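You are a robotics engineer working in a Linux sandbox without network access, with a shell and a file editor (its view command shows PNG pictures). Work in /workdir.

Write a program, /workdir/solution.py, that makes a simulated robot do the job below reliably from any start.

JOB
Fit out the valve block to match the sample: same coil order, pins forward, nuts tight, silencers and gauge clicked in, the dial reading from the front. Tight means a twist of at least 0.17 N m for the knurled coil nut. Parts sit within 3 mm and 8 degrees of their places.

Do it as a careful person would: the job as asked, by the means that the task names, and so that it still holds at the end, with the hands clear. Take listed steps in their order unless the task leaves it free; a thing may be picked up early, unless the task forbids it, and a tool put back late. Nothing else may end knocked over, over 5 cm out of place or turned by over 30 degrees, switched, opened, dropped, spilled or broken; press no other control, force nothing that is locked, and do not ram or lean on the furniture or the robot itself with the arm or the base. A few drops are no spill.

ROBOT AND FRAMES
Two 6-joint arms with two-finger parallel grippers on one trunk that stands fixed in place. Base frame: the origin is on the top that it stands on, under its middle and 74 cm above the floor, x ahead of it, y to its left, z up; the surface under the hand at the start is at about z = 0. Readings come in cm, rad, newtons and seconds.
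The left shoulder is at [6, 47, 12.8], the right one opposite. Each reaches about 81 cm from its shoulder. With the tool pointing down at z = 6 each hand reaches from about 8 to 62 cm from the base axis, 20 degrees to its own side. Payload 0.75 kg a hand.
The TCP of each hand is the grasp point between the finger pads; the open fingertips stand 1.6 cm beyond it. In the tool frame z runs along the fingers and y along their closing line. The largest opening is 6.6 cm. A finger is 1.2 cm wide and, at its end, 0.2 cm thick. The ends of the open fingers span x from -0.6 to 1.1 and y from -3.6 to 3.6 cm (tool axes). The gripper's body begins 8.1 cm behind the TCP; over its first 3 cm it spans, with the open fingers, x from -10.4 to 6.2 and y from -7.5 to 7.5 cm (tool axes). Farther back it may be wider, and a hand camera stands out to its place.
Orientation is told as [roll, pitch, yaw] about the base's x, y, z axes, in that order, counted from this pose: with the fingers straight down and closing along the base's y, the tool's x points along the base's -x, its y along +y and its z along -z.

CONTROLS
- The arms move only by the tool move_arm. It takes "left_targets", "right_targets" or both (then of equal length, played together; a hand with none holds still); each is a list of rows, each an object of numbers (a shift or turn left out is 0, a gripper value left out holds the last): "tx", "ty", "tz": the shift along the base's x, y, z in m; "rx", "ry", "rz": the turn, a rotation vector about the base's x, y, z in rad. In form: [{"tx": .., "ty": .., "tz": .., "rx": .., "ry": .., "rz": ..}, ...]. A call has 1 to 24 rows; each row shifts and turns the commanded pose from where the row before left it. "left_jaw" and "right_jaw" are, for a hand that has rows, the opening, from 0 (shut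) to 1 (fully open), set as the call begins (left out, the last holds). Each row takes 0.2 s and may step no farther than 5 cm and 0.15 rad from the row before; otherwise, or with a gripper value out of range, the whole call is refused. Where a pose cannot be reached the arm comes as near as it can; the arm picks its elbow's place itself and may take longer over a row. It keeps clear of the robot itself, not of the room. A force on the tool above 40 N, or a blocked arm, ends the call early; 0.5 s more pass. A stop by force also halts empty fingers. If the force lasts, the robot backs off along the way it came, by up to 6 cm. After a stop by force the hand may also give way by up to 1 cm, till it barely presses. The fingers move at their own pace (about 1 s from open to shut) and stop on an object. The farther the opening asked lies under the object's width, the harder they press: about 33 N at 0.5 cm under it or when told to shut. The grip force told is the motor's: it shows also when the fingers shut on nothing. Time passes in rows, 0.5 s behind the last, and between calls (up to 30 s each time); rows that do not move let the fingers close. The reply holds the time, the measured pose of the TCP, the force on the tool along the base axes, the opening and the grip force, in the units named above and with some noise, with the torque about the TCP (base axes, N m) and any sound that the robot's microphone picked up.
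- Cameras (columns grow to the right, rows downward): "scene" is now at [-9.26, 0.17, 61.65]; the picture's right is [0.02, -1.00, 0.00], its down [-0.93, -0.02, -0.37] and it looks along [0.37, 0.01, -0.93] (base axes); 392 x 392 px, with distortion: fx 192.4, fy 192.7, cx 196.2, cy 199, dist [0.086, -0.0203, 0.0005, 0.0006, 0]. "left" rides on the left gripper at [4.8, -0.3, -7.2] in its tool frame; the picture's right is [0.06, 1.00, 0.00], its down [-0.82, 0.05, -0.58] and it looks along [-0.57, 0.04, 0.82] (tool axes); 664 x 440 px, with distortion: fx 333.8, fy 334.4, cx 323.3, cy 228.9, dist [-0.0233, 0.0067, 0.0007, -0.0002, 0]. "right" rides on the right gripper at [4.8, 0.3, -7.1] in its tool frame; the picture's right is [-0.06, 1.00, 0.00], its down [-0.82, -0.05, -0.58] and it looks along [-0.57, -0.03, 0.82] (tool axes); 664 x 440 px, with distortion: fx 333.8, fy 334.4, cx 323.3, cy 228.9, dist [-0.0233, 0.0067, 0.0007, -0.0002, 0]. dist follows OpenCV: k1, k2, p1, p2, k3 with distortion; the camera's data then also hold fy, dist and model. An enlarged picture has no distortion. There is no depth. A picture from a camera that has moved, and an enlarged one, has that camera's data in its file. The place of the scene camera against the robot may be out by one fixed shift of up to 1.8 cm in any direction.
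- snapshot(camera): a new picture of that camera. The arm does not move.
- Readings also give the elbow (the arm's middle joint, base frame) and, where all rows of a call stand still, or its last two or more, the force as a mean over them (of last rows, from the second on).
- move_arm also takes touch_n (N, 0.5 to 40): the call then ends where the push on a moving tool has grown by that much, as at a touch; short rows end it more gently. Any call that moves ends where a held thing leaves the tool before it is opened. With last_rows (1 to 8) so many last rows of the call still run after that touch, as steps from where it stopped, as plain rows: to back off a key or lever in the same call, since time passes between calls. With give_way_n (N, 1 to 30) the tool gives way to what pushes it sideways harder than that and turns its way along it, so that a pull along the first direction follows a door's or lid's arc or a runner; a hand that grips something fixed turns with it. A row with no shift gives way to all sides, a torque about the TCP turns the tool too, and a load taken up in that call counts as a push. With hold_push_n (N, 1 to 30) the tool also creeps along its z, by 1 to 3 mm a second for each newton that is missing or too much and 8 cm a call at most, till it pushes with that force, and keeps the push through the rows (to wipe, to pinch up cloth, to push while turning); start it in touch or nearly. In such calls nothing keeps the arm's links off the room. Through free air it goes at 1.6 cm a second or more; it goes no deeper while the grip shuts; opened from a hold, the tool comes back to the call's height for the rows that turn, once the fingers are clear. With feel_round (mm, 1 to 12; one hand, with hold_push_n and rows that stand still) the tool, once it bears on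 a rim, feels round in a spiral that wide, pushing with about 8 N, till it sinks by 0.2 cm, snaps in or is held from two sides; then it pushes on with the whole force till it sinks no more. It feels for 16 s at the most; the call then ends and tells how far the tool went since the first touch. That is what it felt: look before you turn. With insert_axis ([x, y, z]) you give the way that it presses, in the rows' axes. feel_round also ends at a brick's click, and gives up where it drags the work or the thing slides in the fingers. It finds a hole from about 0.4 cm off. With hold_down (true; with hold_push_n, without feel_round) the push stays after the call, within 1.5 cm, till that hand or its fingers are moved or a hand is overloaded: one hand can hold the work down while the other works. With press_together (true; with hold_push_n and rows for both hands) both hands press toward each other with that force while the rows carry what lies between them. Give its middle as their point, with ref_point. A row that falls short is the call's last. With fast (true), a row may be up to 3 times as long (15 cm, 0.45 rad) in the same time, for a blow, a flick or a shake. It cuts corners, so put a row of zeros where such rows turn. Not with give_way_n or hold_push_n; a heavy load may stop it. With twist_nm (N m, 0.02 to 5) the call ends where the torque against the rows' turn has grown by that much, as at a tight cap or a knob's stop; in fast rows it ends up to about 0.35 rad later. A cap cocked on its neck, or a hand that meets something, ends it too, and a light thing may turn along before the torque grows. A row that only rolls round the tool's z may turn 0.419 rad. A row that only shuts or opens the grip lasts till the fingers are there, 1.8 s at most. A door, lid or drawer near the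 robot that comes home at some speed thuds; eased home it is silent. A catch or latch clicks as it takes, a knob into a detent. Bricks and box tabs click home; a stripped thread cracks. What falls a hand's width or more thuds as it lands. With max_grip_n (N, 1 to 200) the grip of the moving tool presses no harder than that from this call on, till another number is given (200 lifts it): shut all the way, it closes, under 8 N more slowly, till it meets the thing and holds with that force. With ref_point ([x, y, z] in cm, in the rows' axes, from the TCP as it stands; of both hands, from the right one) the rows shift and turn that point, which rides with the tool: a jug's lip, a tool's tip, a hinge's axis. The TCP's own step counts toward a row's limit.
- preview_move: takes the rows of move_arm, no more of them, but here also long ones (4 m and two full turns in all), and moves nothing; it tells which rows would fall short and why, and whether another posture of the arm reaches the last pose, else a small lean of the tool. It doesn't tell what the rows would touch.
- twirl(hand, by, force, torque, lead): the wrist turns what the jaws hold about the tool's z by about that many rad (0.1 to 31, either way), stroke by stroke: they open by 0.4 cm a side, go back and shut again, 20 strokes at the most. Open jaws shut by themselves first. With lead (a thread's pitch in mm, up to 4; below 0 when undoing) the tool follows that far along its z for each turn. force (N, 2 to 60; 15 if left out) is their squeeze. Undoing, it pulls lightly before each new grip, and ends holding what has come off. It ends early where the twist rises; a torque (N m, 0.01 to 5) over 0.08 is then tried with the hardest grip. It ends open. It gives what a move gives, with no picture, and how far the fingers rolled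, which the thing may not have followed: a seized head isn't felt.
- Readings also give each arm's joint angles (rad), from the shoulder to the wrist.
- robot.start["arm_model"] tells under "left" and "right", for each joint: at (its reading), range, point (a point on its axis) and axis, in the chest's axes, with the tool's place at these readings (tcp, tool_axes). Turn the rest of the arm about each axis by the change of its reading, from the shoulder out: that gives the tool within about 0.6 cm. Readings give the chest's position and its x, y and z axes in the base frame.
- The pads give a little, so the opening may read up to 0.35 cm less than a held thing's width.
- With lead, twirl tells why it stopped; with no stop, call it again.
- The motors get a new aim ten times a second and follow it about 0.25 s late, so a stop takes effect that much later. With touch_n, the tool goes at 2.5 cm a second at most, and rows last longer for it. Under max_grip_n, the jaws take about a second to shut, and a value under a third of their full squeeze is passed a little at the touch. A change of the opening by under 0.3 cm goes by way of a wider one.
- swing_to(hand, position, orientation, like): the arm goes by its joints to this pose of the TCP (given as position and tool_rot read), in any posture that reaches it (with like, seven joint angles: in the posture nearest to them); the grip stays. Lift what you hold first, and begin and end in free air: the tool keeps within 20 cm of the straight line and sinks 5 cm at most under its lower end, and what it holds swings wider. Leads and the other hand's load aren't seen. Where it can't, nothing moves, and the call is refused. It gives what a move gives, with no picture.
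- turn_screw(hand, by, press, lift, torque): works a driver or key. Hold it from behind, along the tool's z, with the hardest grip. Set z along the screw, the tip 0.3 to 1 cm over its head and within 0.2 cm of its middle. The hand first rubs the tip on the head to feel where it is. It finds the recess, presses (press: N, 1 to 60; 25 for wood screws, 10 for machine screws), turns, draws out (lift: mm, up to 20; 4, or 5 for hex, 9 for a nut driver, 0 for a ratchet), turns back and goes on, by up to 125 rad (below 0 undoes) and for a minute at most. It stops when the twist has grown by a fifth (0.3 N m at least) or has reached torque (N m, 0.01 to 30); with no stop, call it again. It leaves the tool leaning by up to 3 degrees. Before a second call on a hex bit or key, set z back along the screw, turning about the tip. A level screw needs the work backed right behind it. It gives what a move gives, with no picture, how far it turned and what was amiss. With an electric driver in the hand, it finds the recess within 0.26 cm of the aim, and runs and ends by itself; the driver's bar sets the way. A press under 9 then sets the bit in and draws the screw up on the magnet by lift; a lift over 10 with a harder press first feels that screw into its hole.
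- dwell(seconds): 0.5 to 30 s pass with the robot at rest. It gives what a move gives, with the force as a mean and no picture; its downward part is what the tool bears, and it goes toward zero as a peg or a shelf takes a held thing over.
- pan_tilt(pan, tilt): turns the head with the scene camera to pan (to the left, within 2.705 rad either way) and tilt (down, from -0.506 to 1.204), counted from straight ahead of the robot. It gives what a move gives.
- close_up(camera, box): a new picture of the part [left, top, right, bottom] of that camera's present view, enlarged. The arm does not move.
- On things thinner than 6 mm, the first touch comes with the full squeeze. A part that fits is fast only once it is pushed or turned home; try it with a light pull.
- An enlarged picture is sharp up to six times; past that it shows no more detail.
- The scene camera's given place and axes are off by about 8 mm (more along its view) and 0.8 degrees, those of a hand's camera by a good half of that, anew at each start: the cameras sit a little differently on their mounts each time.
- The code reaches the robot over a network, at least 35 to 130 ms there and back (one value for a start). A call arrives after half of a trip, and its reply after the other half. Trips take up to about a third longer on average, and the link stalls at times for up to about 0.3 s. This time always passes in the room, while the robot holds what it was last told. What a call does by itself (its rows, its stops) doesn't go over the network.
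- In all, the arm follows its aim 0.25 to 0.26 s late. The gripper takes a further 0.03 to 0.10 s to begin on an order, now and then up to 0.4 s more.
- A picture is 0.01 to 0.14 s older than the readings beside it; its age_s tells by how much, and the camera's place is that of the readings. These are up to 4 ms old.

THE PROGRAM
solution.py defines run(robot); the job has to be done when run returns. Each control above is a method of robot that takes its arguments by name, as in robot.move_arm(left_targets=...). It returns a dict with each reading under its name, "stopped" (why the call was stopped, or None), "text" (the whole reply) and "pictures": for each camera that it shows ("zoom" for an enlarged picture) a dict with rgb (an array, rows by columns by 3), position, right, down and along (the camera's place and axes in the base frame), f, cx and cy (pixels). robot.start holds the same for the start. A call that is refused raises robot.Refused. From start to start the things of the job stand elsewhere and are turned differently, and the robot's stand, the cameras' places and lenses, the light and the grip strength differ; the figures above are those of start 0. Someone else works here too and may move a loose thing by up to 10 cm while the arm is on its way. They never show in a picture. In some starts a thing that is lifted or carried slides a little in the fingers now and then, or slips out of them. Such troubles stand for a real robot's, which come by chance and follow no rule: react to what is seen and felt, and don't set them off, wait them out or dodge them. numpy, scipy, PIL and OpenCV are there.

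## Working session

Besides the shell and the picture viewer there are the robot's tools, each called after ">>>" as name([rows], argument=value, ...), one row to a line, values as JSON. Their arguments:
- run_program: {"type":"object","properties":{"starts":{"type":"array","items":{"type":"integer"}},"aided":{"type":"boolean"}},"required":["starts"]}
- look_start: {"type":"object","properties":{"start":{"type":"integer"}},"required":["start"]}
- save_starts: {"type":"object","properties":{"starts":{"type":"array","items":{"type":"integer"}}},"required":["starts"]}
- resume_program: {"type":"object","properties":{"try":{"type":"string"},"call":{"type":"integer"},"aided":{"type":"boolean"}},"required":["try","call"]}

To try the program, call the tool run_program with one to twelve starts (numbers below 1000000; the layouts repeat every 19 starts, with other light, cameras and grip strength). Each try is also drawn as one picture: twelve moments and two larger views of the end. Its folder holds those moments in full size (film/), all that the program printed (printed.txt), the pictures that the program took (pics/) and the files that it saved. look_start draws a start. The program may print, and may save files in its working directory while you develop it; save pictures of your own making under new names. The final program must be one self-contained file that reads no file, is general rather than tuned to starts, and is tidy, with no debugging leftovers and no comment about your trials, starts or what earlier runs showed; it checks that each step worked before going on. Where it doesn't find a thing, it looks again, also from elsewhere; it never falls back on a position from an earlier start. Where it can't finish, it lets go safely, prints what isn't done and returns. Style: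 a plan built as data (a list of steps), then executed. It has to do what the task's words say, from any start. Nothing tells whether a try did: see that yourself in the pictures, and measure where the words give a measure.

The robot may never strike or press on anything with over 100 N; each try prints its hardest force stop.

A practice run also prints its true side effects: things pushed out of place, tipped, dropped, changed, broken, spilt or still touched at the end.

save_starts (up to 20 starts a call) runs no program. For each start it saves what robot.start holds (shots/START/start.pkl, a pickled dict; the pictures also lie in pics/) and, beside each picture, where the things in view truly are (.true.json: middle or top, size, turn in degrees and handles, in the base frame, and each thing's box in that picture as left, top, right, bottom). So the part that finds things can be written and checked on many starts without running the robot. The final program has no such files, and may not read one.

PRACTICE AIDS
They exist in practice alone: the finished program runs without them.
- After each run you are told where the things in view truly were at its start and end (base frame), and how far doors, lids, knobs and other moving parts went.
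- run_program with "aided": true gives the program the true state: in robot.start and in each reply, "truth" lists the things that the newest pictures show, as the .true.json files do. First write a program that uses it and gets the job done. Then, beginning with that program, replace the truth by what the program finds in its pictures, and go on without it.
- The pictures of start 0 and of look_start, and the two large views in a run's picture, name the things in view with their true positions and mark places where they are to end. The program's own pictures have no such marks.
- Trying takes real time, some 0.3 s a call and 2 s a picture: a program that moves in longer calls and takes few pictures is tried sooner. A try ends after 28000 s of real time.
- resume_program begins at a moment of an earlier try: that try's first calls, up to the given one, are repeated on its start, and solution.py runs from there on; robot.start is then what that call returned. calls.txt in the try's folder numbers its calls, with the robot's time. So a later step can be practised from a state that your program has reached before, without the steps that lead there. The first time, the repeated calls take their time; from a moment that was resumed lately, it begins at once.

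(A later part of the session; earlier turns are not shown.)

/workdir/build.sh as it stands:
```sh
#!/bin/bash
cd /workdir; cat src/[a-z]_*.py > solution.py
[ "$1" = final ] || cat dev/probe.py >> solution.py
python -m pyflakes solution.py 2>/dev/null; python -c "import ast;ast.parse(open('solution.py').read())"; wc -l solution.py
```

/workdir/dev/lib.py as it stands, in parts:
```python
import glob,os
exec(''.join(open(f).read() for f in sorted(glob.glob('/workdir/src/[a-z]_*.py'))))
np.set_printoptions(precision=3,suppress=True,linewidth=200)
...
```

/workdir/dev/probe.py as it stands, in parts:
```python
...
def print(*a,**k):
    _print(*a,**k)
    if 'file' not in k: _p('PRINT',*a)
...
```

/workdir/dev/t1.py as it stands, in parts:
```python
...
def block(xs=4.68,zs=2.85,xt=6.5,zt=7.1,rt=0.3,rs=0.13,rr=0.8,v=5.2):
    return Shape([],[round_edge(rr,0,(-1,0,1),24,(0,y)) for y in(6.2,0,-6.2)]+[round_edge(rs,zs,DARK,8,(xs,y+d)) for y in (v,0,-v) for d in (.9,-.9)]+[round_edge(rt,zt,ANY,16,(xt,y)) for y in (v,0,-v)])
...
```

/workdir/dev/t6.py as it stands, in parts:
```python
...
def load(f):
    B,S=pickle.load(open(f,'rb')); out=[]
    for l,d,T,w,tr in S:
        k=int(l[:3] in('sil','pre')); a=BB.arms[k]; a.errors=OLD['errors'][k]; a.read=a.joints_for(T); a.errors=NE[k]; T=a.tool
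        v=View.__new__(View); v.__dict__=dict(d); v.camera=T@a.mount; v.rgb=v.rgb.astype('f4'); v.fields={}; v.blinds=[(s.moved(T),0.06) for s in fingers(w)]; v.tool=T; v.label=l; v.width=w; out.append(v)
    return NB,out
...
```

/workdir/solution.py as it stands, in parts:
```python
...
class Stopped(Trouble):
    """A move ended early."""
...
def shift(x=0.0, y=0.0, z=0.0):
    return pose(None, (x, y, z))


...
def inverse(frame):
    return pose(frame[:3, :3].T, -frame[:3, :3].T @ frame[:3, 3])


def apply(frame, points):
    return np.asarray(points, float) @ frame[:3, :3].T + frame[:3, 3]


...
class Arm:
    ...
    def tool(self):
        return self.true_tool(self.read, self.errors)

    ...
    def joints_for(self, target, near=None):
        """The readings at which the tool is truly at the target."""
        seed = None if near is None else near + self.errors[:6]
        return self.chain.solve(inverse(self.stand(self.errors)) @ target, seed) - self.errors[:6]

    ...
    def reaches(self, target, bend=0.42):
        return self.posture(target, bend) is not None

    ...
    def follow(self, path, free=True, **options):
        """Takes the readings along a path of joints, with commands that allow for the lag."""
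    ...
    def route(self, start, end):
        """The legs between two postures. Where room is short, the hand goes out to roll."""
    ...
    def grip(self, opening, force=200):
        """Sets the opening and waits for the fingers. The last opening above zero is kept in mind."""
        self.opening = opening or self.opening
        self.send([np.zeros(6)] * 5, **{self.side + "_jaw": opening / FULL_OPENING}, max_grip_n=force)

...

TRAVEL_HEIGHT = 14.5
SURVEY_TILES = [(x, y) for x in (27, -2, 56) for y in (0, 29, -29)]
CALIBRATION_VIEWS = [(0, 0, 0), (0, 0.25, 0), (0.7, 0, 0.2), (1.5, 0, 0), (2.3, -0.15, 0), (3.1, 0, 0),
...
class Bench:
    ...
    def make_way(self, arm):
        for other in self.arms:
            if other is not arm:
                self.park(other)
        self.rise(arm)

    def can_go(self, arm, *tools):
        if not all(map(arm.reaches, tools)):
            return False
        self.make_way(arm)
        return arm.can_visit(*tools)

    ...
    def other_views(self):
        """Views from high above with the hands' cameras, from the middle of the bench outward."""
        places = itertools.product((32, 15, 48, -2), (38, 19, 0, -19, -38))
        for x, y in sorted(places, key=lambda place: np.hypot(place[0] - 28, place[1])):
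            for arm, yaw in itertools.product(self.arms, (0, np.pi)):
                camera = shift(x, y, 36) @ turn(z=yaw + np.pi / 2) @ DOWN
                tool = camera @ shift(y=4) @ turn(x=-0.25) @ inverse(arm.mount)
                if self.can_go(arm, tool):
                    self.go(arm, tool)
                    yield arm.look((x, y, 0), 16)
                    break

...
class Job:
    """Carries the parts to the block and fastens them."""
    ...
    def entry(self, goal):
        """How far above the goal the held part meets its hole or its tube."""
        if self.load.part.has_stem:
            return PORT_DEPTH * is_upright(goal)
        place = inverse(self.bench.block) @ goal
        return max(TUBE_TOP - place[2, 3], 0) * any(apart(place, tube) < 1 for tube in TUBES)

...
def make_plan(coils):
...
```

>>> run_program(starts=[3,15,17,18], aided=true)

```text
start 3: the program ran to its end; ended at 356 s after 150 calls; force stops 0; side effects: none; picture: runs/020_start3/film.png
truly, at the start (base frame, cm): green valve coil middle [8.1, 26.7, 2.3], turned -111.0 degrees; orange valve coil middle [5.7, 22.3, 2.3], turned -125.0 degrees; blue valve coil middle [10.7, 31.3, 2.3], turned -115.0 degrees; knurled coil nut middle [5.5, 34.3, 1.5], turned -119.0 degrees; knurled coil nut middle [3.2, 28.1, 1.5], turned 149.0 degrees; knurled coil nut middle [0.4, 25.2, 1.5], turned -119.0 degrees; silencer middle [4.4, -13.5, 3.2], turned -89.0 degrees; silencer middle [4.5, -18.0, 3.2], turned -89.0 degrees; pressure gauge middle [4.5, -24.0, 2.7], turned -89.0 degrees; kit board middle [5.6, 28.3, 0.4], turned -119.0 degrees; green parts bin middle [45.5, -23.0, 3.8], turned -88.0 degrees
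truly, at the end (base frame, cm): green valve coil middle [8.1, 26.7, 2.3], turned -111.0 degrees; orange valve coil middle [5.7, 22.3, 2.3], turned -125.0 degrees; blue valve coil middle [10.7, 31.3, 2.3], turned -115.0 degrees; knurled coil nut middle [5.5, 34.3, 1.5], turned -119.0 degrees; knurled coil nut middle [3.2, 28.1, 1.5], turned 149.0 degrees; knurled coil nut middle [0.4, 25.2, 1.5], turned -119.0 degrees; silencer middle [4.4, -13.5, 3.2], turned -89.0 degrees; silencer middle [4.5, -18.0, 3.2], turned -89.0 degrees; pressure gauge middle [4.5, -24.0, 2.7], turned -89.0 degrees; kit board middle [4.0, -19.5, 1.1], turned -89.0 degrees; kit board middle [5.6, 28.3, 0.4], turned -119.0 degrees
calls 150 real 596 cpu 208

start 15: the program ran to its end; ended at 328 s after 149 calls; force stops 0; side effects: none; picture: runs/020_start15/film.png
truly, at the start (base frame, cm): green valve coil middle [27.4, 20.1, 2.3], turned -56.0 degrees; orange valve coil middle [29.6, 15.6, 2.3], turned -70.0 degrees; blue valve coil middle [25.1, 24.8, 2.3], turned -60.0 degrees; knurled coil nut middle [19.7, 22.2, 1.5], turned -64.0 degrees; knurled coil nut middle [22.0, 17.5, 1.5], turned -64.0 degrees; knurled coil nut middle [24.3, 12.9, 1.5], turned -64.0 degrees; silencer middle [16.8, -18.1, 3.2], turned -79.0 degrees; silencer middle [17.7, -22.5, 3.2], turned -79.0 degrees; pressure gauge middle [18.9, -28.4, 2.7], turned -79.0 degrees; kit board middle [24.7, 18.9, 0.4], turned -64.0 degrees; kit board middle [17.5, -24.0, 1.1], turned -79.0 degrees; green parts bin middle [60.5, -33.0, 3.8], turned -88.0 degrees
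truly, at the end (base frame, cm): green valve coil middle [27.4, 20.1, 2.3], turned -56.0 degrees; orange valve coil middle [29.6, 15.6, 2.3], turned -70.0 degrees; blue valve coil middle [25.1, 24.8, 2.3], turned -60.0 degrees; knurled coil nut middle [19.7, 22.2, 1.5], turned -64.0 degrees; knurled coil nut middle [22.0, 17.5, 1.5], turned -64.0 degrees; knurled coil nut middle [24.3, 12.9, 1.5], turned -64.0 degrees; silencer middle [16.8, -18.1, 3.2], turned -79.0 degrees; silencer middle [17.7, -22.5, 3.2], turned -79.0 degrees; pressure gauge middle [18.9, -28.4, 2.7], turned -79.0 degrees; kit board middle [17.5, -24.0, 1.1], turned -79.0 degrees; kit board middle [24.7, 18.9, 0.4], turned -64.0 degrees; green parts bin middle [60.5, -33.0, 3.8], turned -88.0 degrees
calls 149 real 546 cpu 195

start 17: the program ran to its end; ended at 361 s after 152 calls; force stops 0; side effects: none; picture: runs/020_start17/film.png
truly, at the start (base frame, cm): green valve coil middle [17.0, 14.8, 2.3], turned -98.0 degrees; orange valve coil middle [15.0, 10.0, 2.3], turned 22.0 degrees; blue valve coil middle [18.5, 19.8, 2.3], turned -102.0 degrees; knurled coil nut middle [12.7, 21.5, 1.5], turned -106.0 degrees; knurled coil nut middle [11.3, 16.6, 1.5], turned -106.0 degrees; knurled coil nut middle [9.8, 11.6, 1.5], turned -106.0 degrees; silencer middle [15.9, -18.5, 2.5], turned 38.0 degrees; silencer middle [36.2, -17.6, 3.2], turned -120.0 degrees; pressure gauge middle [33.3, -22.8, 2.7], turned -120.0 degrees; kit board middle [35.0, -18.7, 1.1], turned -120.0 degrees; kit board middle [14.2, 15.7, 0.4], turned -106.0 degrees; green parts bin middle [55.5, -33.0, 3.8], turned -88.0 degrees
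truly, at the end (base frame, cm): green valve coil middle [17.0, 14.8, 2.3], turned -98.0 degrees; orange valve coil middle [15.0, 10.0, 2.3], turned 22.0 degrees; blue valve coil middle [18.5, 19.8, 2.3], turned -102.0 degrees; knurled coil nut middle [12.7, 21.5, 1.5], turned -106.0 degrees; knurled coil nut middle [11.3, 16.6, 1.5], turned -106.0 degrees; knurled coil nut middle [9.8, 11.6, 1.5], turned -106.0 degrees; silencer middle [15.9, -18.5, 2.5], turned 38.0 degrees; silencer middle [36.2, -17.6, 3.2], turned -120.0 degrees; pressure gauge middle [33.3, -22.8, 2.7], turned -120.0 degrees; kit board middle [35.0, -18.7, 1.1], turned -120.0 degrees; green parts bin middle [55.5, -33.0, 3.8], turned -88.0 degrees; kit board middle [14.2, 15.7, 0.4], turned -106.0 degrees
calls 152 real 620 cpu 233

start 18: the program ran to its end; ended at 188 s after 100 calls; force stops 1, the hardest at 46 N; side effects: none; picture: runs/020_start18/film.png
truly, at the start (base frame, cm): green valve coil middle [21.5, 26.6, 2.3], turned -62.0 degrees; orange valve coil middle [23.2, 21.9, 2.3], turned -76.0 degrees; blue valve coil middle [19.8, 31.5, 2.3], turned -66.0 degrees; knurled coil nut middle [14.1, 29.6, 1.5], turned -70.0 degrees; knurled coil nut middle [15.8, 24.7, 1.5], turned -70.0 degrees; knurled coil nut middle [17.6, 19.8, 1.5], turned -70.0 degrees; silencer middle [28.7, -21.7, 3.2], turned -111.0 degrees; silencer middle [27.1, -25.9, 3.2], turned -111.0 degrees; pressure gauge middle [12.7, -30.6, 2.0], turned -37.0 degrees; kit board middle [18.7, 25.7, 0.4], turned -70.0 degrees; kit board middle [26.1, -27.1, 1.1], turned -111.0 degrees; green parts bin middle [45.5, -33.0, 3.8], turned -88.0 degrees
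truly, at the end (base frame, cm): green valve coil middle [21.5, 26.6, 2.3], turned -62.0 degrees; orange valve coil middle [23.2, 21.9, 2.3], turned -76.0 degrees; blue valve coil middle [19.8, 31.5, 2.3], turned -66.0 degrees; knurled coil nut middle [14.1, 29.6, 1.5], turned -70.0 degrees; knurled coil nut middle [15.8, 24.7, 1.5], turned -70.0 degrees; knurled coil nut middle [17.6, 19.8, 1.5], turned -70.0 degrees; silencer middle [28.7, -21.7, 3.2], turned -111.0 degrees; silencer middle [27.1, -25.9, 3.2], turned -111.0 degrees; pressure gauge middle [12.7, -30.6, 2.0], turned -37.0 degrees; green parts bin middle [45.5, -33.0, 3.8], turned -88.0 degrees; kit board middle [26.1, -27.1, 1.1], turned -111.0 degrees; kit board middle [18.7, 25.7, 0.4], turned -70.0 degrees
Traceback (most recent call last):
  File "solution.py", line 1751, in run
    try: _run(_L)
         ~~~~^^^^
  File "solution.py", line 1770, in _run
    _p('FALSE',part.name,'%.2f'%t.likeness,_short(t.frame[:3,3])); sc.inspect(part,t.frame)
                                                                   ~~~~~~~~~~^^^^^^^^^^^^^^
  File "solution.py", line 1689, in g
    try: r=f(*a,**k)
           ~^^^^^^^^
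  File "solution.py", line 1176, in inspect
    views = list(itertools.islice(looks, 1))
  File "solution.py", line 1166, in close_views
    self.bench.go(arm, tool)
    ~~~~~~~~~~~~~^^^^^^^^^^^
  File "solution.py", line 952, in go
    arm.travel(tool)
    ~~~~~~~~~~^^^^^^
  File "solution.py", line 843, in travel
    self.follow([joints for leg in self.route(self.read, self.joints_for(target)) for joints in leg])
    ~~~~~~~~~~~^^^^^^^^^^^^^^^^^^^^^^^^^^^^^^^^^^^^^^^^^^^^^^^^^^^^^^^^^^^^^^^^^^^^^^^^^^^^^^^^^^^^^^
  File "solution.py", line 787, in follow
    self.send(rows + [np.zeros(6)], **options)
    ~~~~~~~~~^^^^^^^^^^^^^^^^^^^^^^^^^^^^^^^^^
  File "solution.py", line 768, in send
    raise Stopped(f"the {self.side} arm was stopped: {reply['stopped'] or 'out of reach'}")
<run_path>.Stopped: the left arm was stopped: stopped in row 18 (left hand): the force on the tool passed its limit at 46 N (the readings are from after the stop); the commanded pose is now the measured one
calls 100 real 264 cpu 62
```

```bash
cd /workdir; for s in 3 15 17 18; do echo == $s; cut -c1-150 runs/020_start$s/trace.txt | grep -E "TRUE|FALSE|identify .* 2 |TEXT|block" | sed 's/ up .*//' | awk '/FALSE/{printf "\n%s",$0;next} /identify/{printf "  -> %s %s %s %s",$6,$7,$8,$9;next} {printf "\n%s",$0}'; echo; done
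```

```text
== 3

83 block [12.49 7.02 2.4 0. 0. 0.95] 18
92 TRUE nut ['0.80', '0.78', '0.77']
92 FALSE nut 0.61 [20.02 -3.73 1.65]  -> 0.41 [ 20.87 -3.8
98 FALSE nut 0.58 [12.75 -3.89 1.65]  -> 0.41 [ 11.7 -4.1
105 FALSE nut 0.52 [-24.13 -35.49 1.65]  -> 0.42 [ -22.19 -38.81
113 TRUE silencer ['0.60', '0.58', '0.51']
113 FALSE silencer 0.50 [17.98 11.03 1.3 ]  -> 0.36 [ 18.97 12.37
122 FALSE silencer 0.49 [ 38.85 -19.36 1.3 ]  -> 0.26 [ 39.8 -20.71
129 FALSE silencer 0.47 [ 0.48 -18.22 1.3 ]  -> 0.25 [ 1.03 -23.08
136 TRUE gauge ['0.62']
136 TRUE coil ['0.80']
136 FALSE coil 0.43 [ 39.77 -25.32 1.99]  -> 0.37 [ 42.27 -25.39
143 TRUE coil ['0.88', '0.42']
143 FALSE coil 0.48 [ 2.25 -24.57 1.59]  -> 0.40 [ 1.35 -26.72
150 TRUE coil ['0.83']
== 15

77 block [26.69 -3.15 2.4 0. 0. 0.19] 16
86 TRUE nut ['0.80', '0.80', '0.77']
86 FALSE nut 0.52 [-0.57 2.72 1.65]
86 FALSE nut 0.47 [-14.34 44.48 1.65]
90 FALSE nut 0.46 [ 24.29 -13.92 1.65]  -> 0.49 [ 26.52 -13.38
98 TRUE silencer ['0.60', '0.60', '0.41']
98 FALSE silencer 0.53 [ 52.57 -29.58 1.3 ]  -> 0.32 [ 52.1 -33.29
105 FALSE silencer 0.49 [17.69 16.48 1.3 ]  -> 0.50 [ 22.31 15.13
112 FALSE silencer 0.45 [ 13.82 -26.67 1.3 ]  -> 0.40 [ 13.63 -26.39
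119 TRUE gauge ['0.67', '0.43']
119 FALSE gauge 0.40 [ 49.84 -31.84 2.49]  -> 0.24 [ 48.85 -36.87
125 TRUE coil ['0.77']
125 TRUE coil ['0.84', '0.42']
125 FALSE coil 0.53 [ 16.15 -29.44 1.59]  -> 0.42 [ 14.86 -31.94
132 FALSE coil 0.45 [ 13.56 -16.5 1.59]  -> 0.40 [ 13.26 -16.53
138 FALSE coil 0.42 [-10.28 2.1 1.59]
149 TRUE coil ['0.81']
== 17

84 block [21.85 -3.15 2.4 0. 0. -0.63] 19
93 TRUE nut ['0.78', '0.76', '0.75']
93 FALSE nut 0.50 [57.33 13.13 1.65]
93 FALSE nut 0.46 [-13.68 44.07 1.65]
97 FALSE nut 0.45 [68.51 15.81 1.65]
97 TRUE silencer ['0.70', '0.62', '0.47']
97 FALSE silencer 0.56 [ 47.99 -30.05 1.3 ]  -> 0.34 [ 48.25 -29.98
105 FALSE silencer 0.45 [32.39 -7.7 1.3 ]  -> 0.41 [ 29.99 -7.61
111 FALSE silencer 0.42 [12.56 6.52 1.3 ]  -> 0.42 [16.05 8.45 5.5
120 TRUE gauge ['0.71']
120 FALSE gauge 0.43 [ 45.15 -32.39 2.49]  -> 0.17 [ 44.38 -37.01
128 TRUE coil ['0.76']
128 FALSE coil 0.44 [ 48.73 -35.97 1.99]  -> 0.39 [ 48.86 -37.51
134 TRUE coil ['0.86']
134 FALSE coil 0.48 [ 32.11 -25.99 0.5 ]  -> 0.42 [ 34.14 -24.86
140 FALSE coil 0.45 [ 35.86 -20.46 0.5 ]  -> 0.33 [ 37.26 -19.44
146 FALSE coil 0.44 [ 37.19 -15.78 1.59]  -> 0.40 [ 41.08 -12.92
152 TRUE coil ['0.84']
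== 18

89 block [12.1 -2.92 2.4 0. 0. 0.08] 19
98 TRUE nut ['0.82', '0.81', '0.81', '0.42']
98 FALSE nut 0.49 [56.83 16.54 1.65]
100    TEXT move_arm ['stopped in row 18 (left hand): the force on the tool passed its limit at 46 N (the readings are from after the stop); the comma
```

View /workdir/runs/020_start18/film.png

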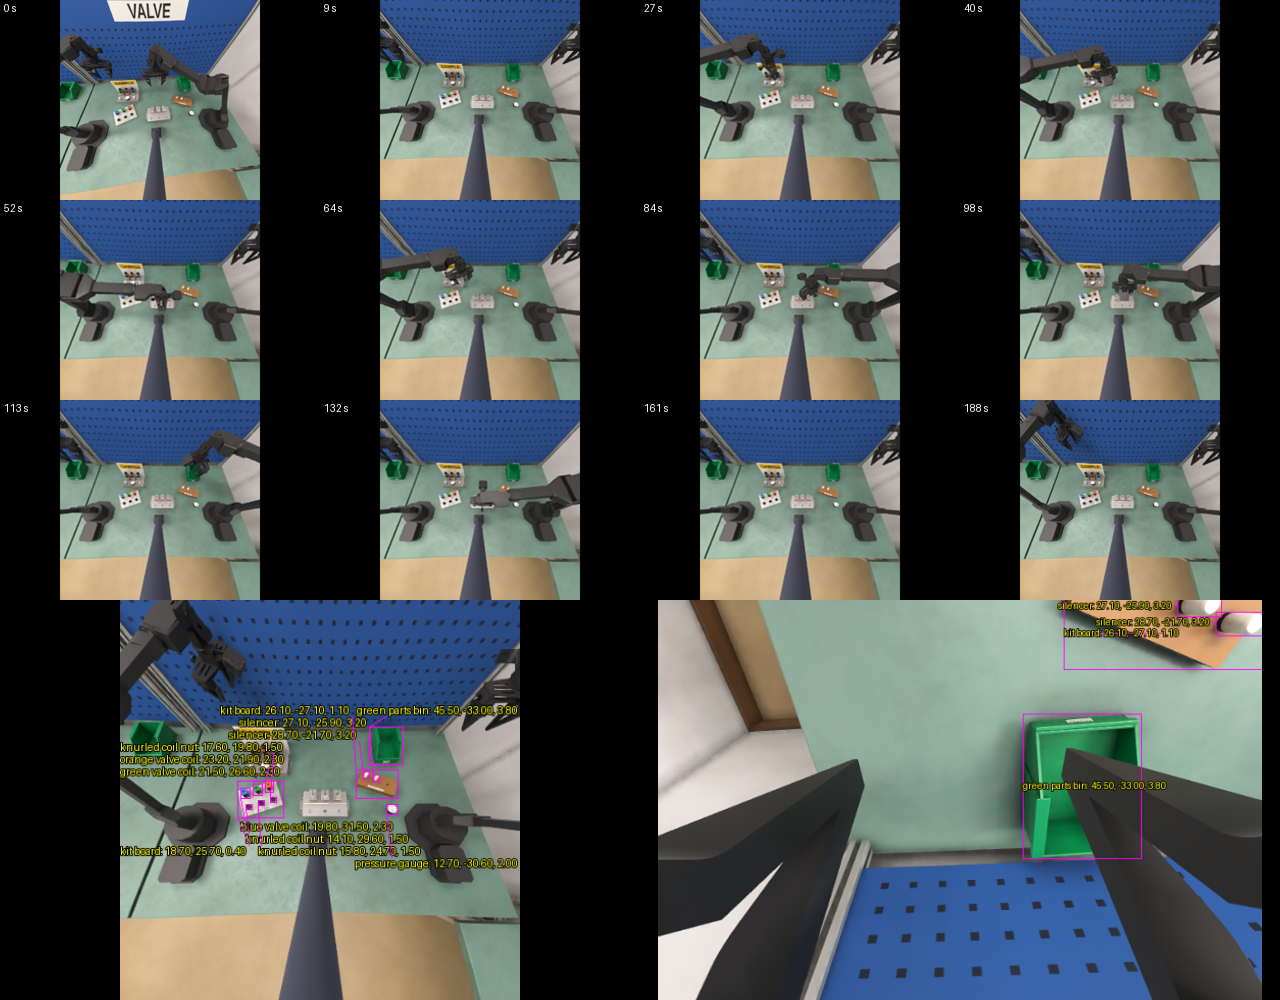

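```bash
cd /workdir; ls shots | tr '\n' ' '; python - <<'E'
import glob,json,cv2,numpy as np,os
ims=[]
for s in range(19):
    fs=sorted(glob.glob(f'runs/*_start{s}/film.png'))
    f=f'shots/{s}/pics/000_scene.png'
    im=cv2.imread(f); t=json.load(open(f.replace('.png','.true.json')))
    t=t if isinstance(t,list) else t.get('things',t)
    print(s,[(x['name'][:12],x.get('centre') or x.get('middle') or x.get('top')) for x in t if not any(k in x['name'] for k in('coil','silencer','gauge','kit'))])
    im=cv2.resize(im,(260,260),interpolation=cv2.INTER_AREA); cv2.putText(im,str(s),(4,20),0,0.7,(0,255,255),2); ims.append(im)
ims.append(ims[0]*0)
cv2.imwrite('v/all.png',np.vstack([np.hstack(ims[i:i+5]) for i in range(0,20,5)]))
E
```

```text
0 1 10 11 12 13 14 15 16 17 18 2 3 4 5 6 7 8 9 0 [('green parts ', [55.5, -33.0, 3.8])]
1 [('green parts ', [55.5, -28.0, 3.8])]
2 []
3 [('green parts ', [45.5, -23.0, 3.8])]
4 [('green parts ', [60.5, -28.0, 3.8])]
5 []
6 [('green parts ', [50.5, -28.0, 3.8])]
7 [('green parts ', [45.5, -28.0, 3.8])]
8 [('green parts ', [50.5, -28.0, 3.8])]
9 [('green parts ', [50.5, -23.0, 3.8])]
10 [('green parts ', [50.5, -23.0, 3.8])]
11 []
12 [('green parts ', [45.5, -28.0, 3.8])]
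13 [('green parts ', [50.5, -38.0, 3.8])]
14 [('green parts ', [50.5, -28.0, 3.8])]
15 [('green parts ', [60.5, -33.0, 3.8])]
16 []
17 [('green parts ', [55.5, -33.0, 3.8])]
18 [('green parts ', [45.5, -33.0, 3.8])]
```

View /workdir/v/all.png

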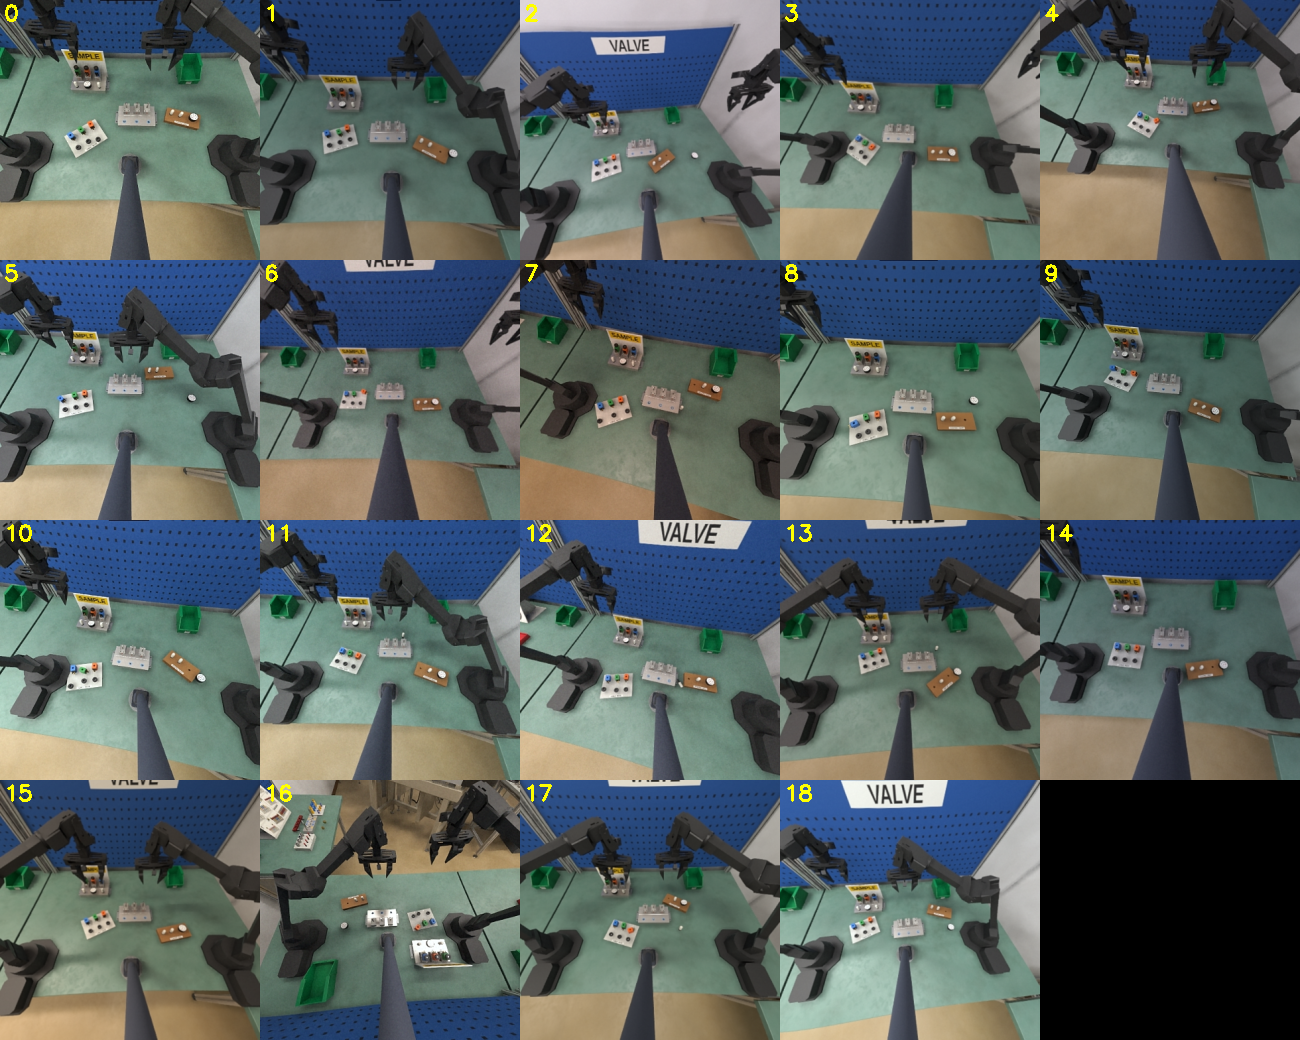

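```bash
cd /workdir; cat > dev/sub.py <<'E'
def sub(f,a,b,n=1):
    s=open(f).read(); assert s.count(a)>=1,(f,a)
    if n==1: assert s.count(a)==1,(f,a,s.count(a))
    open(f,'w').write(s.replace(a,b))
A,B,C,D,E,F,G,H,J=['/workdir/src/'+n+'.py' for n in 'a_geometry b_vision c_shapes d_finding e_arm f_bench g_scene h_planner i_job'.split()]
E
python - <<'X'
from dev.sub import *
sub(F,'TRAVEL_HEIGHT = 14.5\n','TRAVEL_HEIGHT, ROOM_BEHIND_BLOCK = 14.5, 26.5\n')
sub(F,'''    def can_go(self, arm, *tools):
        if not all(map(arm.reaches, tools)):
''','''    def is_off_wall(self, tool):
        """Whether the gripper's body can turn there without nearing the wall behind the block."""
        return self.block is None or apply(inverse(self.block) @ tool, (0, 0, -10))[0] < ROOM_BEHIND_BLOCK

    def can_go(self, arm, *tools):
        if not all(self.is_off_wall(tool) and arm.reaches(tool) for tool in tools):
''')
sub(F,'(32, 15, 48, -2)','(24, 10, 37, -4)')
sub(F,'np.hypot(place[0] - 28, place[1])','np.hypot(place[0] - 20, place[1])')
X
cat > dev/exp_drop.py <<'E'

_put=Job.put; _pf=Job.perform; _DR={}
def _perform(s,step):
    if not _DR:
        rng=np.random.default_rng(int(abs(s.bench.block[0,3])*10000)); names=[x.name for x in make_plan([None]*3)]
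        _DR.update(rng=rng,todo={names[rng.integers(0,3)],names[rng.integers(3,6)],names[rng.choice([6,7,8,8])]})
    _DR['now']=step.name
    return _pf(s,step)
def _dput(s,goal):
    if _DR['now'] in _DR['todo']:
        _DR['todo'].remove(_DR['now']); arm=s.load.arm; rng=_DR['rng']; u=rng.uniform(-0.2,1.05)
        if u>0:
            over=shift(z=s.entry(goal)+2.2)@goal@inverse(s.load.held); over=shift(z=max(TRAVEL_HEIGHT-over[2,3],0))@over
            s.bench.make_way(arm)
            path=[j for leg in arm.route(arm.read,arm.joints_for(over)) for j in leg]
            arm.follow(path[:max(1,int(u*len(path)))])
        at=arm.tool[:3,3]; arm.grip(arm.opening); print('DROP',_DR['now'],at); arm.grip(0)
        raise Stopped('induced drop')
    return _put(s,goal)
Job.put=_dput; Job.perform=_perform
E
./build.sh; cat dev/exp_drop.py >> solution.py
```

```text
1758 solution.py
```

>>> run_program(starts=[7,12,15,17,18,16,0,4], aided=true)

```text
start 7: the program ran to its end; ended at 1424 s after 744 calls; force stops 0; side effects: none; picture: runs/021_start7/film.png
truly, at the start (base frame, cm): green valve coil middle [6.8, 27.1, 2.3], turned -50.0 degrees; orange valve coil middle [9.5, 22.8, 2.3], turned -64.0 degrees; blue valve coil middle [4.0, 31.6, 2.3], turned -54.0 degrees; knurled coil nut middle [-2.6, 29.8, 1.5], turned -84.0 degrees; knurled coil nut middle [1.7, 24.1, 1.5], turned -58.0 degrees; knurled coil nut middle [5.2, 18.1, 1.5], turned -103.0 degrees; silencer middle [12.7, -8.6, 2.7], turned 94.0 degrees; silencer middle [27.7, -18.7, 3.2], turned -98.0 degrees; pressure gauge middle [26.9, -24.7, 2.7], turned -98.0 degrees; green parts bin middle [45.5, -28.0, 3.8], turned -88.0 degrees; kit board middle [27.0, -20.2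, 1.1], turned -98.0 degrees; kit board middle [4.2, 25.6, 0.4], turned -58.0 degrees
truly, at the end (base frame, cm): green valve coil middle [17.9, 7.2, 6.7], turned -90.0 degrees; orange valve coil middle [17.9, 2.0, 6.7], turned -90.0 degrees; blue valve coil middle [17.9, -3.2, 6.7], turned -90.0 degrees; knurled coil nut middle [18.5, 2.0, 8.9], turned -21.0 degrees; knurled coil nut middle [18.5, 7.2, 8.9], turned 1.0 degrees; knurled coil nut middle [18.5, -3.2, 8.9], turned -87.0 degrees; silencer middle [11.9, 8.2, 3.4], turned 139.0 degrees; silencer middle [11.9, -4.2, 3.4], turned -106.0 degrees; pressure gauge middle [11.9, 2.0, 2.9], turned -90.0 degrees; green parts bin middle [45.5, -28.0, 3.8], turned -88.0 degrees; kit board middle [27.1, -20.0, 1.1], turned -97.0 degrees; kit board middle [4.2, 25.6, 0.4], turned -58.0 degrees
DROP left coil on [ 8.09 25.3  15.37]
left coil on: induced drop
DROP left nut tight [29.37 21.07 20.48]
left nut tight: induced drop
DROP right silencer in [ 24.82 -14.63  14.57]
right silencer in: induced drop
Done.
calls 744 real 1883 cpu 183

start 12: the program ran to its end; ended at 1628 s after 829 calls; force stops 0; side effects: none; picture: runs/021_start12/film.png
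truly, at the start (base frame, cm): green valve coil middle [6.6, 25.2, 2.3], turned -66.0 degrees; orange valve coil middle [8.0, 20.3, 2.3], turned -80.0 degrees; blue valve coil middle [5.2, 30.2, 2.3], turned -70.0 degrees; knurled coil nut middle [-0.2, 30.4, 1.5], turned 90.0 degrees; knurled coil nut middle [0.8, 23.6, 1.5], turned -74.0 degrees; knurled coil nut middle [2.2, 18.6, 1.5], turned -74.0 degrees; silencer middle [12.5, -10.4, 0.8], turned 126.0 degrees; silencer middle [15.9, -19.5, 3.2], turned -88.0 degrees; pressure gauge middle [16.1, -25.5, 2.7], turned -88.0 degrees; green parts bin middle [45.5, -28.0, 3.8], turned -88.0 degrees; kit board middle [3.7, 24.4, 0.4], turned -74.0 degrees; kit board middle [15.5, -21.0, 1.1], turned -88.0 degrees
truly, at the end (base frame, cm): green valve coil middle [17.9, 7.2, 6.7], turned -91.0 degrees; orange valve coil middle [17.9, 2.0, 6.7], turned -90.0 degrees; blue valve coil middle [17.9, -3.2, 6.7], turned -90.0 degrees; knurled coil nut middle [18.5, 2.0, 8.9], turned -170.0 degrees; knurled coil nut middle [18.5, 7.2, 8.9], turned -31.0 degrees; knurled coil nut middle [18.5, -3.2, 8.9], turned -137.0 degrees; silencer middle [11.9, 8.2, 3.4], turned 100.0 degrees; silencer middle [11.9, -4.2, 3.4], turned -161.0 degrees; pressure gauge middle [11.9, 2.0, 2.9], turned -90.0 degrees; green parts bin middle [45.5, -28.0, 3.8], turned -88.0 degrees; kit board middle [16.3, -19.9, 1.1], turned -95.0 degrees; kit board middle [3.7, 24.4, 0.4], turned -74.0 degrees
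left coil on: the coil is no longer where it was
DROP right coil on [ 6.23 30.54  5.54]
right coil on: induced drop
DROP left nut tight [30.35 23.06 20.98]
left nut tight: induced drop
left silencer in: something is in the way to the silencer
DROP right silencer in [13.29 -6.26 14.72]
right silencer in: induced drop
Done.
calls 829 real 2243 cpu 294

start 15: the program ran to its end; ended at 2014 s after 1056 calls; force stops 1, the hardest at 40 N; side effects: none; picture: runs/021_start15/film.png
truly, at the start (base frame, cm): green valve coil middle [27.4, 20.1, 2.3], turned -56.0 degrees; orange valve coil middle [29.6, 15.6, 2.3], turned -70.0 degrees; blue valve coil middle [25.1, 24.8, 2.3], turned -60.0 degrees; knurled coil nut middle [19.7, 22.2, 1.5], turned -64.0 degrees; knurled coil nut middle [22.0, 17.5, 1.5], turned -64.0 degrees; knurled coil nut middle [24.3, 12.9, 1.5], turned -64.0 degrees; silencer middle [16.8, -18.1, 3.2], turned -79.0 degrees; silencer middle [17.7, -22.5, 3.2], turned -79.0 degrees; pressure gauge middle [18.9, -28.4, 2.7], turned -79.0 degrees; kit board middle [24.7, 18.9, 0.4], turned -64.0 degrees; kit board middle [17.5, -24.0, 1.1], turned -79.0 degrees; green parts bin middle [60.5, -33.0, 3.8], turned -88.0 degrees
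truly, at the end (base frame, cm): green valve coil middle [29.3, -7.3, 3.5], turned -35.0 degrees; orange valve coil middle [32.9, -3.0, 6.7], turned -90.0 degrees; blue valve coil middle [32.9, -8.2, 6.7], turned -90.0 degrees; knurled coil nut middle [16.3, 3.5, 0.7], turned -25.0 degrees; knurled coil nut middle [33.5, -3.0, 8.9], turned -11.0 degrees; knurled coil nut middle [33.5, -8.2, 9.6], turned -117.0 degrees; silencer middle [26.9, 3.2, 3.4], turned -78.0 degrees; silencer middle [26.9, -9.2, 3.4], turned -100.0 degrees; pressure gauge middle [26.9, -3.0, 3.0], turned -91.0 degrees; kit board middle [17.5, -24.2, 1.1], turned -78.0 degrees; kit board middle [24.7, 18.9, 0.4], turned -64.0 degrees; green parts bin middle [60.5, -33.0, 3.8], turned -88.0 degrees
DROP left coil on [32.59  7.45 15.59]
left coil on: induced drop
left coil on: something is in the way to the coil
left coil on: the right arm was stopped: stopped in row 3 (right hand): the force on the tool passed its limit at 40 N (the readings are from after the stop); the commanded pose is now the measured one
left coil on: neither hand can take the coil to its place
left coil on: something is in the way to the coil
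left coil on: neither hand can take the coil to its place
right coil on: a pose is out of reach
right coil on: a pose is out of reach
DROP middle nut tight [30.37  3.22 17.81]
middle nut tight: induced drop
right nut tight: a pose is out of reach
right nut tight: a pose is out of reach
right nut tight: a pose is out of reach
right nut tight: a pose is out of reach
right nut tight: a pose is out of reach
right nut tight: the left arm was stopped: stopped in row 3 (left hand): the held thing left the tool; the commanded pose is now the measured one
DROP left silencer in [ 17.67 -16.44  15.05]
left silencer in: induced drop
left silencer in: neither hand can take the silencer to its place
gauge in: the gauge has not clicked in
Not done: left coil on, left nut tight, right nut tight
calls 1056 real 2837 cpu 560

start 17: the program ran to its end; ended at 1401 s after 769 calls; force stops 0; side effects: none; picture: runs/021_start17/film.png
truly, at the start (base frame, cm): green valve coil middle [17.0, 14.8, 2.3], turned -98.0 degrees; orange valve coil middle [15.0, 10.0, 2.3], turned 22.0 degrees; blue valve coil middle [18.5, 19.8, 2.3], turned -102.0 degrees; knurled coil nut middle [12.7, 21.5, 1.5], turned -106.0 degrees; knurled coil nut middle [11.3, 16.6, 1.5], turned -106.0 degrees; knurled coil nut middle [9.8, 11.6, 1.5], turned -106.0 degrees; silencer middle [15.9, -18.5, 2.5], turned 38.0 degrees; silencer middle [36.2, -17.6, 3.2], turned -120.0 degrees; pressure gauge middle [33.3, -22.8, 2.7], turned -120.0 degrees; kit board middle [35.0, -18.7, 1.1], turned -120.0 degrees; kit board middle [14.2, 15.7, 0.4], turned -106.0 degrees; green parts bin middle [55.5, -33.0, 3.8], turned -88.0 degrees
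truly, at the end (base frame, cm): green valve coil middle [27.9, 2.2, 6.7], turned -90.0 degrees; orange valve coil middle [27.9, -3.0, 6.7], turned -90.0 degrees; blue valve coil middle [27.9, -8.2, 6.7], turned -90.0 degrees; knurled coil nut middle [28.5, -8.2, 8.9], turned -11.0 degrees; knurled coil nut middle [28.5, -3.0, 8.9], turned -47.0 degrees; knurled coil nut middle [28.5, 2.2, 8.9], turned -55.0 degrees; silencer middle [21.9, 3.2, 3.4], turned 101.0 degrees; silencer middle [21.9, -9.2, 3.4], turned -121.0 degrees; pressure gauge middle [21.9, -3.0, 2.9], turned -91.0 degrees; green parts bin middle [55.5, -33.0, 3.8], turned -88.0 degrees; kit board middle [35.0, -18.7, 1.1], turned -120.0 degrees
DROP right coil on [18.42 19.7   6.04]
right coil on: induced drop
DROP right nut tight [17.33 10.21 18.89]
right nut tight: induced drop
DROP left silencer in [ 16.38 -16.22  15.23]
left silencer in: induced drop
Done.
calls 769 real 1953 cpu 266

start 18: the program ran to its end; ended at 3273 s after 1511 calls; force stops 6, the hardest at 48 N; side effects: none; picture: runs/021_start18/film.png
truly, at the start (base frame, cm): green valve coil middle [21.5, 26.6, 2.3], turned -62.0 degrees; orange valve coil middle [23.2, 21.9, 2.3], turned -76.0 degrees; blue valve coil middle [19.8, 31.5, 2.3], turned -66.0 degrees; knurled coil nut middle [14.1, 29.6, 1.5], turned -70.0 degrees; knurled coil nut middle [15.8, 24.7, 1.5], turned -70.0 degrees; knurled coil nut middle [17.6, 19.8, 1.5], turned -70.0 degrees; silencer middle [28.7, -21.7, 3.2], turned -111.0 degrees; silencer middle [27.1, -25.9, 3.2], turned -111.0 degrees; pressure gauge middle [12.7, -30.6, 2.0], turned -37.0 degrees; kit board middle [18.7, 25.7, 0.4], turned -70.0 degrees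; kit board middle [26.1, -27.1, 1.1], turned -111.0 degrees; green parts bin middle [45.5, -33.0, 3.8], turned -88.0 degrees
truly, at the end (base frame, cm): green valve coil middle [15.0, -1.4, 3.9], turned -180.0 degrees; orange valve coil middle [17.9, -3.0, 6.7], turned -90.0 degrees; blue valve coil middle [17.9, -8.2, 6.7], turned -90.0 degrees; knurled coil nut middle [18.5, -3.0, 8.9], turned -20.0 degrees; knurled coil nut middle [25.5, 3.5, 0.7], turned 38.0 degrees; knurled coil nut middle [18.5, -8.2, 8.9], turned -122.0 degrees; silencer middle [11.9, 3.2, 3.4], turned -43.0 degrees; silencer middle [12.2, -7.0, 3.2], turned 180.0 degrees; pressure gauge middle [12.5, -0.9, 4.4], turned -147.0 degrees; green parts bin middle [45.5, -33.0, 3.8], turned -88.0 degrees; kit board middle [26.2, -27.1, 1.1], turned -111.0 degrees; kit board middle [18.7, 25.7, 0.4], turned -70.0 degrees; green parts bin middle [45.5, 76.0, 3.8], turned -87.0 degrees
DROP left coil on [20.07  4.91 14.86]
left coil on: induced drop
left coil on: the left arm was stopped: stopped in row 7 (left hand): the force on the tool passed its limit at 48 N (the readings are from after the stop); the commanded pose is now the measured one
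left coil on: the left arm was stopped: stopped in row 7 (left hand): the force on the tool passed its limit at 40 N (the readings are from after the stop); the commanded pose is now the measured one
left coil on: the left arm was stopped: stopped in row 9 (left hand): the force on the tool passed its limit at 45 N (the readings are from after the stop); the commanded pose is now the measured one
left coil on: the left arm was stopped: stopped in row 8 (left hand): the force on the tool passed its limit at 44 N (the readings are from after the stop); the commanded pose is now the measured one
left coil on: the coil is no longer where it was
DROP middle nut tight [18.94  2.46 16.96]
middle nut tight: induced drop
DROP right silencer in [ 21.6  -16.59  15.03]
right silencer in: induced drop
right silencer in: something is in the way to the silencer
right silencer in: something is in the way to the silencer
right silencer in: something is in the way to the silencer
right silencer in: something is in the way to the silencer
right silencer in: something is in the way to the silencer
gauge in: the right arm was stopped: stopped in row 3 (right hand): the force on the tool passed its limit at 45 N (the readings are from after the stop); the commanded pose is now the measured one
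gauge in: the right hand does not get to its place
gauge in: the right arm was stopped: stopped in row 3 (right hand): the force on the tool passed its limit at 40 N (the readings are from after the stop); the commanded pose is now the measured one
gauge in: the gauge does not go into its place
gauge in: the gauge is no longer where it was
gauge in: something is in the way to the gauge
Not done: left coil on, left nut tight, right silencer in, gauge in
calls 1511 real 4781 cpu 936

start 16: the program ran to its end; ended at 2145 s after 1049 calls; force stops 7, the hardest at 50 N; side effects: none; picture: runs/021_start16/film.png
truly, at the start (base frame, cm): green valve coil middle [9.9, -24.1, 2.3], turned 108.0 degrees; orange valve coil middle [7.4, -19.5, 2.3], turned 48.0 degrees; blue valve coil middle [10.8, -29.2, 2.3], turned 104.0 degrees; knurled coil nut middle [16.7, -28.3, 1.5], turned 100.0 degrees; knurled coil nut middle [16.6, -21.8, 1.5], turned 81.0 degrees; knurled coil nut middle [15.0, -18.0, 1.5], turned 100.0 degrees; silencer middle [29.0, 15.9, 3.2], turned 104.0 degrees; silencer middle [27.9, 20.3, 3.2], turned 104.0 degrees; pressure gauge middle [10.4, 25.8, 2.0], turned 177.0 degrees; kit board middle [28.0, 21.9, 1.1], turned 104.0 degrees; kit board middle [12.9, -23.6, 0.4], turned 100.0 degrees
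truly, at the end (base frame, cm): green valve coil middle [12.1, -2.2, 6.7], turned 93.0 degrees; orange valve coil middle [18.7, -1.4, 4.5], turned 63.0 degrees; blue valve coil middle [12.1, 8.2, 6.7], turned 90.0 degrees; knurled coil nut middle [11.5, -2.2, 8.9], turned 19.0 degrees; knurled coil nut middle [16.6, -21.8, 1.5], turned 81.0 degrees; knurled coil nut middle [11.5, 8.2, 8.9], turned 60.0 degrees; silencer middle [18.1, 9.2, 3.4], turned -34.0 degrees; silencer middle [18.1, -3.2, 3.4], turned 104.0 degrees; pressure gauge middle [18.1, 3.0, 3.0], turned 144.0 degrees; kit board middle [28.0, 21.9, 1.1], turned 104.0 degrees; kit board middle [12.9, -23.6, 0.4], turned 100.0 degrees
middle coil on: the coil is no longer where it was
DROP middle coil on [ 10.37 -16.44  17.01]
middle coil on: induced drop
middle coil on: the left arm was stopped: out of reach
middle coil on: the left arm was stopped: stopped in row 5 (left hand): the force on the tool passed its limit at 44 N (the readings are from after the stop); the commanded pose is now the measured one
middle coil on: the left arm was stopped: stopped in row 4 (left hand): the force on the tool passed its limit at 50 N (the readings are from after the stop); the commanded pose is now the measured one
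middle coil on: the left arm was stopped: stopped in row 4 (left hand): the force on the tool passed its limit at 40 N (the readings are from after the stop); the commanded pose is now the measured one
While getting the hands clear: the left arm was stopped: stopped in row 4 (left hand): the force on the tool passed its limit at 40 N (the readings are from after the stop); the commanded pose is now the measured one
DROP right nut tight [ 14.66 -18.31   4.98]
right nut tight: induced drop
right nut tight: neither hand can take the nut to its place
DROP right silencer in [19.5   9.95 14.71]
right silencer in: induced drop
gauge in: the left arm was stopped: stopped in row 3 (left hand): the force on the tool passed its limit at 43 N (the readings are from after the stop); the commanded pose is now the measured one
gauge in: the gauge has not clicked in
gauge in: the right arm was stopped: stopped in row 8 (right hand): the force on the tool passed its limit at 41 N (the readings are from after the stop); the commanded pose is now the measured one
gauge in: something is in the way to the gauge
gauge in: the left arm was stopped: stopped in row 8 (left hand): the force on the tool passed its limit at 40 N (the readings are from after the stop); the commanded pose is now the measured one
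gauge in: something is in the way to the gauge
Not done: middle coil on, middle nut tight, gauge in
calls 1049 real 3001 cpu 539

start 0: the program ran to its end; ended at 1553 s after 733 calls; force stops 0; side effects: none; picture: runs/021_start0/film.png
truly, at the start (base frame, cm): green valve coil middle [16.2, 23.6, 2.3], turned -46.0 degrees; orange valve coil middle [19.1, 19.5, 2.3], turned -60.0 degrees; blue valve coil middle [13.1, 27.9, 2.3], turned -50.0 degrees; knurled coil nut middle [8.2, 24.4, 1.5], turned -54.0 degrees; knurled coil nut middle [11.2, 20.2, 1.5], turned -54.0 degrees; knurled coil nut middle [12.4, 15.7, 1.5], turned 4.0 degrees; silencer middle [26.7, -20.9, 3.2], turned -106.0 degrees; silencer middle [25.5, -25.2, 3.2], turned -106.0 degrees; pressure gauge middle [23.9, -31.0, 2.7], turned -106.0 degrees; kit board middle [24.6, -26.5, 1.1], turned -106.0 degrees; kit board middle [13.7, 21.9, 0.4], turned -54.0 degrees; green parts bin middle [55.5, -33.0, 3.8], turned -88.0 degrees
truly, at the end (base frame, cm): green valve coil middle [27.9, 2.2, 6.7], turned -91.0 degrees; orange valve coil middle [27.9, -3.0, 6.7], turned -90.0 degrees; blue valve coil middle [27.9, -8.2, 6.7], turned -90.0 degrees; knurled coil nut middle [22.1, -6.1, 3.1], turned 165.0 degrees; knurled coil nut middle [28.5, -3.0, 8.9], turned 7.0 degrees; knurled coil nut middle [28.5, 2.2, 8.9], turned 123.0 degrees; silencer middle [21.9, 3.2, 3.4], turned -129.0 degrees; silencer middle [21.9, -9.2, 3.4], turned -106.0 degrees; pressure gauge middle [23.6, -0.3, 4.4], turned -120.0 degrees; kit board middle [24.6, -26.5, 1.1], turned -106.0 degrees; green parts bin middle [55.5, -33.0, 3.8], turned -88.0 degrees; kit board middle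 [13.7, 21.9, 0.4], turned -54.0 degrees
DROP middle coil on [23.15 10.67 16.64]
middle coil on: induced drop
DROP middle nut tight [26.79 -2.51 15.41]
middle nut tight: induced drop
right nut tight: the left arm was stopped: out of reach
right nut tight: the left arm was stopped: out of reach
right nut tight: the left arm was stopped: out of reach
right nut tight: the left arm was stopped: out of reach
right nut tight: the left arm was stopped: out of reach
right nut tight: the left arm was stopped: out of reach
While getting the hands clear: the left arm was stopped: out of reach
DROP gauge in [21.32 -3.1  14.15]
gauge in: induced drop
gauge in: neither hand can take the gauge to its place
gauge in: neither hand can take the gauge to its place
gauge in: neither hand can take the gauge to its place
gauge in: neither hand can take the gauge to its place
gauge in: neither hand can take the gauge to its place
Not done: right nut tight, gauge in
calls 733 real 2255 cpu 445

start 4: the program ran to its end; ended at 2292 s after 1148 calls; force stops 2, the hardest at 40 N; side effects: none; picture: runs/021_start4/film.png
truly, at the start (base frame, cm): green valve coil middle [20.1, 18.7, 2.3], turned -108.0 degrees; orange valve coil middle [19.6, 11.5, 2.3], turned 33.0 degrees; blue valve coil middle [22.4, 23.4, 2.3], turned -112.0 degrees; knurled coil nut middle [17.0, 26.1, 1.5], turned -116.0 degrees; knurled coil nut middle [14.8, 21.4, 1.5], turned -116.0 degrees; knurled coil nut middle [12.5, 16.7, 1.5], turned -116.0 degrees; silencer middle [32.3, -14.4, 3.2], turned -77.0 degrees; silencer middle [33.4, -18.7, 3.2], turned -77.0 degrees; pressure gauge middle [34.7, -24.6, 2.7], turned -77.0 degrees; kit board middle [33.2, -20.3, 1.1], turned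 -77.0 degrees; kit board middle [17.5, 20.1, 0.4], turned -116.0 degrees; green parts bin middle [60.5, -28.0, 3.8], turned -88.0 degrees
truly, at the end (base frame, cm): green valve coil middle [32.9, 7.2, 6.7], turned -90.0 degrees; orange valve coil middle [32.9, 2.1, 6.7], turned -90.0 degrees; blue valve coil middle [32.9, -3.2, 6.7], turned -87.0 degrees; knurled coil nut middle [33.5, 2.0, 8.9], turned -64.0 degrees; knurled coil nut middle [33.5, 7.2, 8.9], turned -121.0 degrees; silencer middle [25.8, -1.0, 3.2], turned 52.0 degrees; silencer middle [33.4, -18.7, 3.2], turned -77.0 degrees; pressure gauge middle [26.9, 2.0, 2.9], turned -90.0 degrees; kit board middle [33.2, -20.3, 1.1], turned -77.0 degrees; kit board middle [17.5, 20.1, 0.4], turned -116.0 degrees; green parts bin middle [60.5, -28.0, 3.8], turned -88.0 degrees
DROP right coil on [24.49 20.98 15.39]
right coil on: induced drop
DROP middle nut tight [33.6   1.87 14.42]
middle nut tight: induced drop
middle nut tight: neither hand can take the nut to its place
right nut tight: neither hand can take the nut to its place
right nut tight: neither hand can take the nut to its place
right nut tight: neither hand can take the nut to its place
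right nut tight: neither hand can take the nut to its place
right nut tight: neither hand can take the nut to its place
right nut tight: neither hand can take the nut to its place
DROP left silencer in [32.07 -1.99 15.77]
left silencer in: induced drop
left silencer in: something is in the way to the silencer
left silencer in: something is in the way to the silencer
left silencer in: something is in the way to the silencer
left silencer in: something is in the way to the silencer
left silencer in: the right hand does not get to its place
right silencer in: something is in the way to the silencer
right silencer in: something is in the way to the silencer
right silencer in: something is in the way to the silencer
right silencer in: something is in the way to the silencer
right silencer in: the right arm was stopped: stopped in row 11 (right hand): the force on the tool passed its limit at 40 N (the readings are from after the stop); the commanded pose is now the measured one
right silencer in: something is in the way to the silencer
gauge in: the right arm was stopped: stopped in row 1 (right hand): the force on the tool passed its limit at 40 N (the readings are from after the stop); the commanded pose is now the measured one
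Not done: right nut tight, left silencer in, right silencer in
calls 1148 real 3234 cpu 692
```

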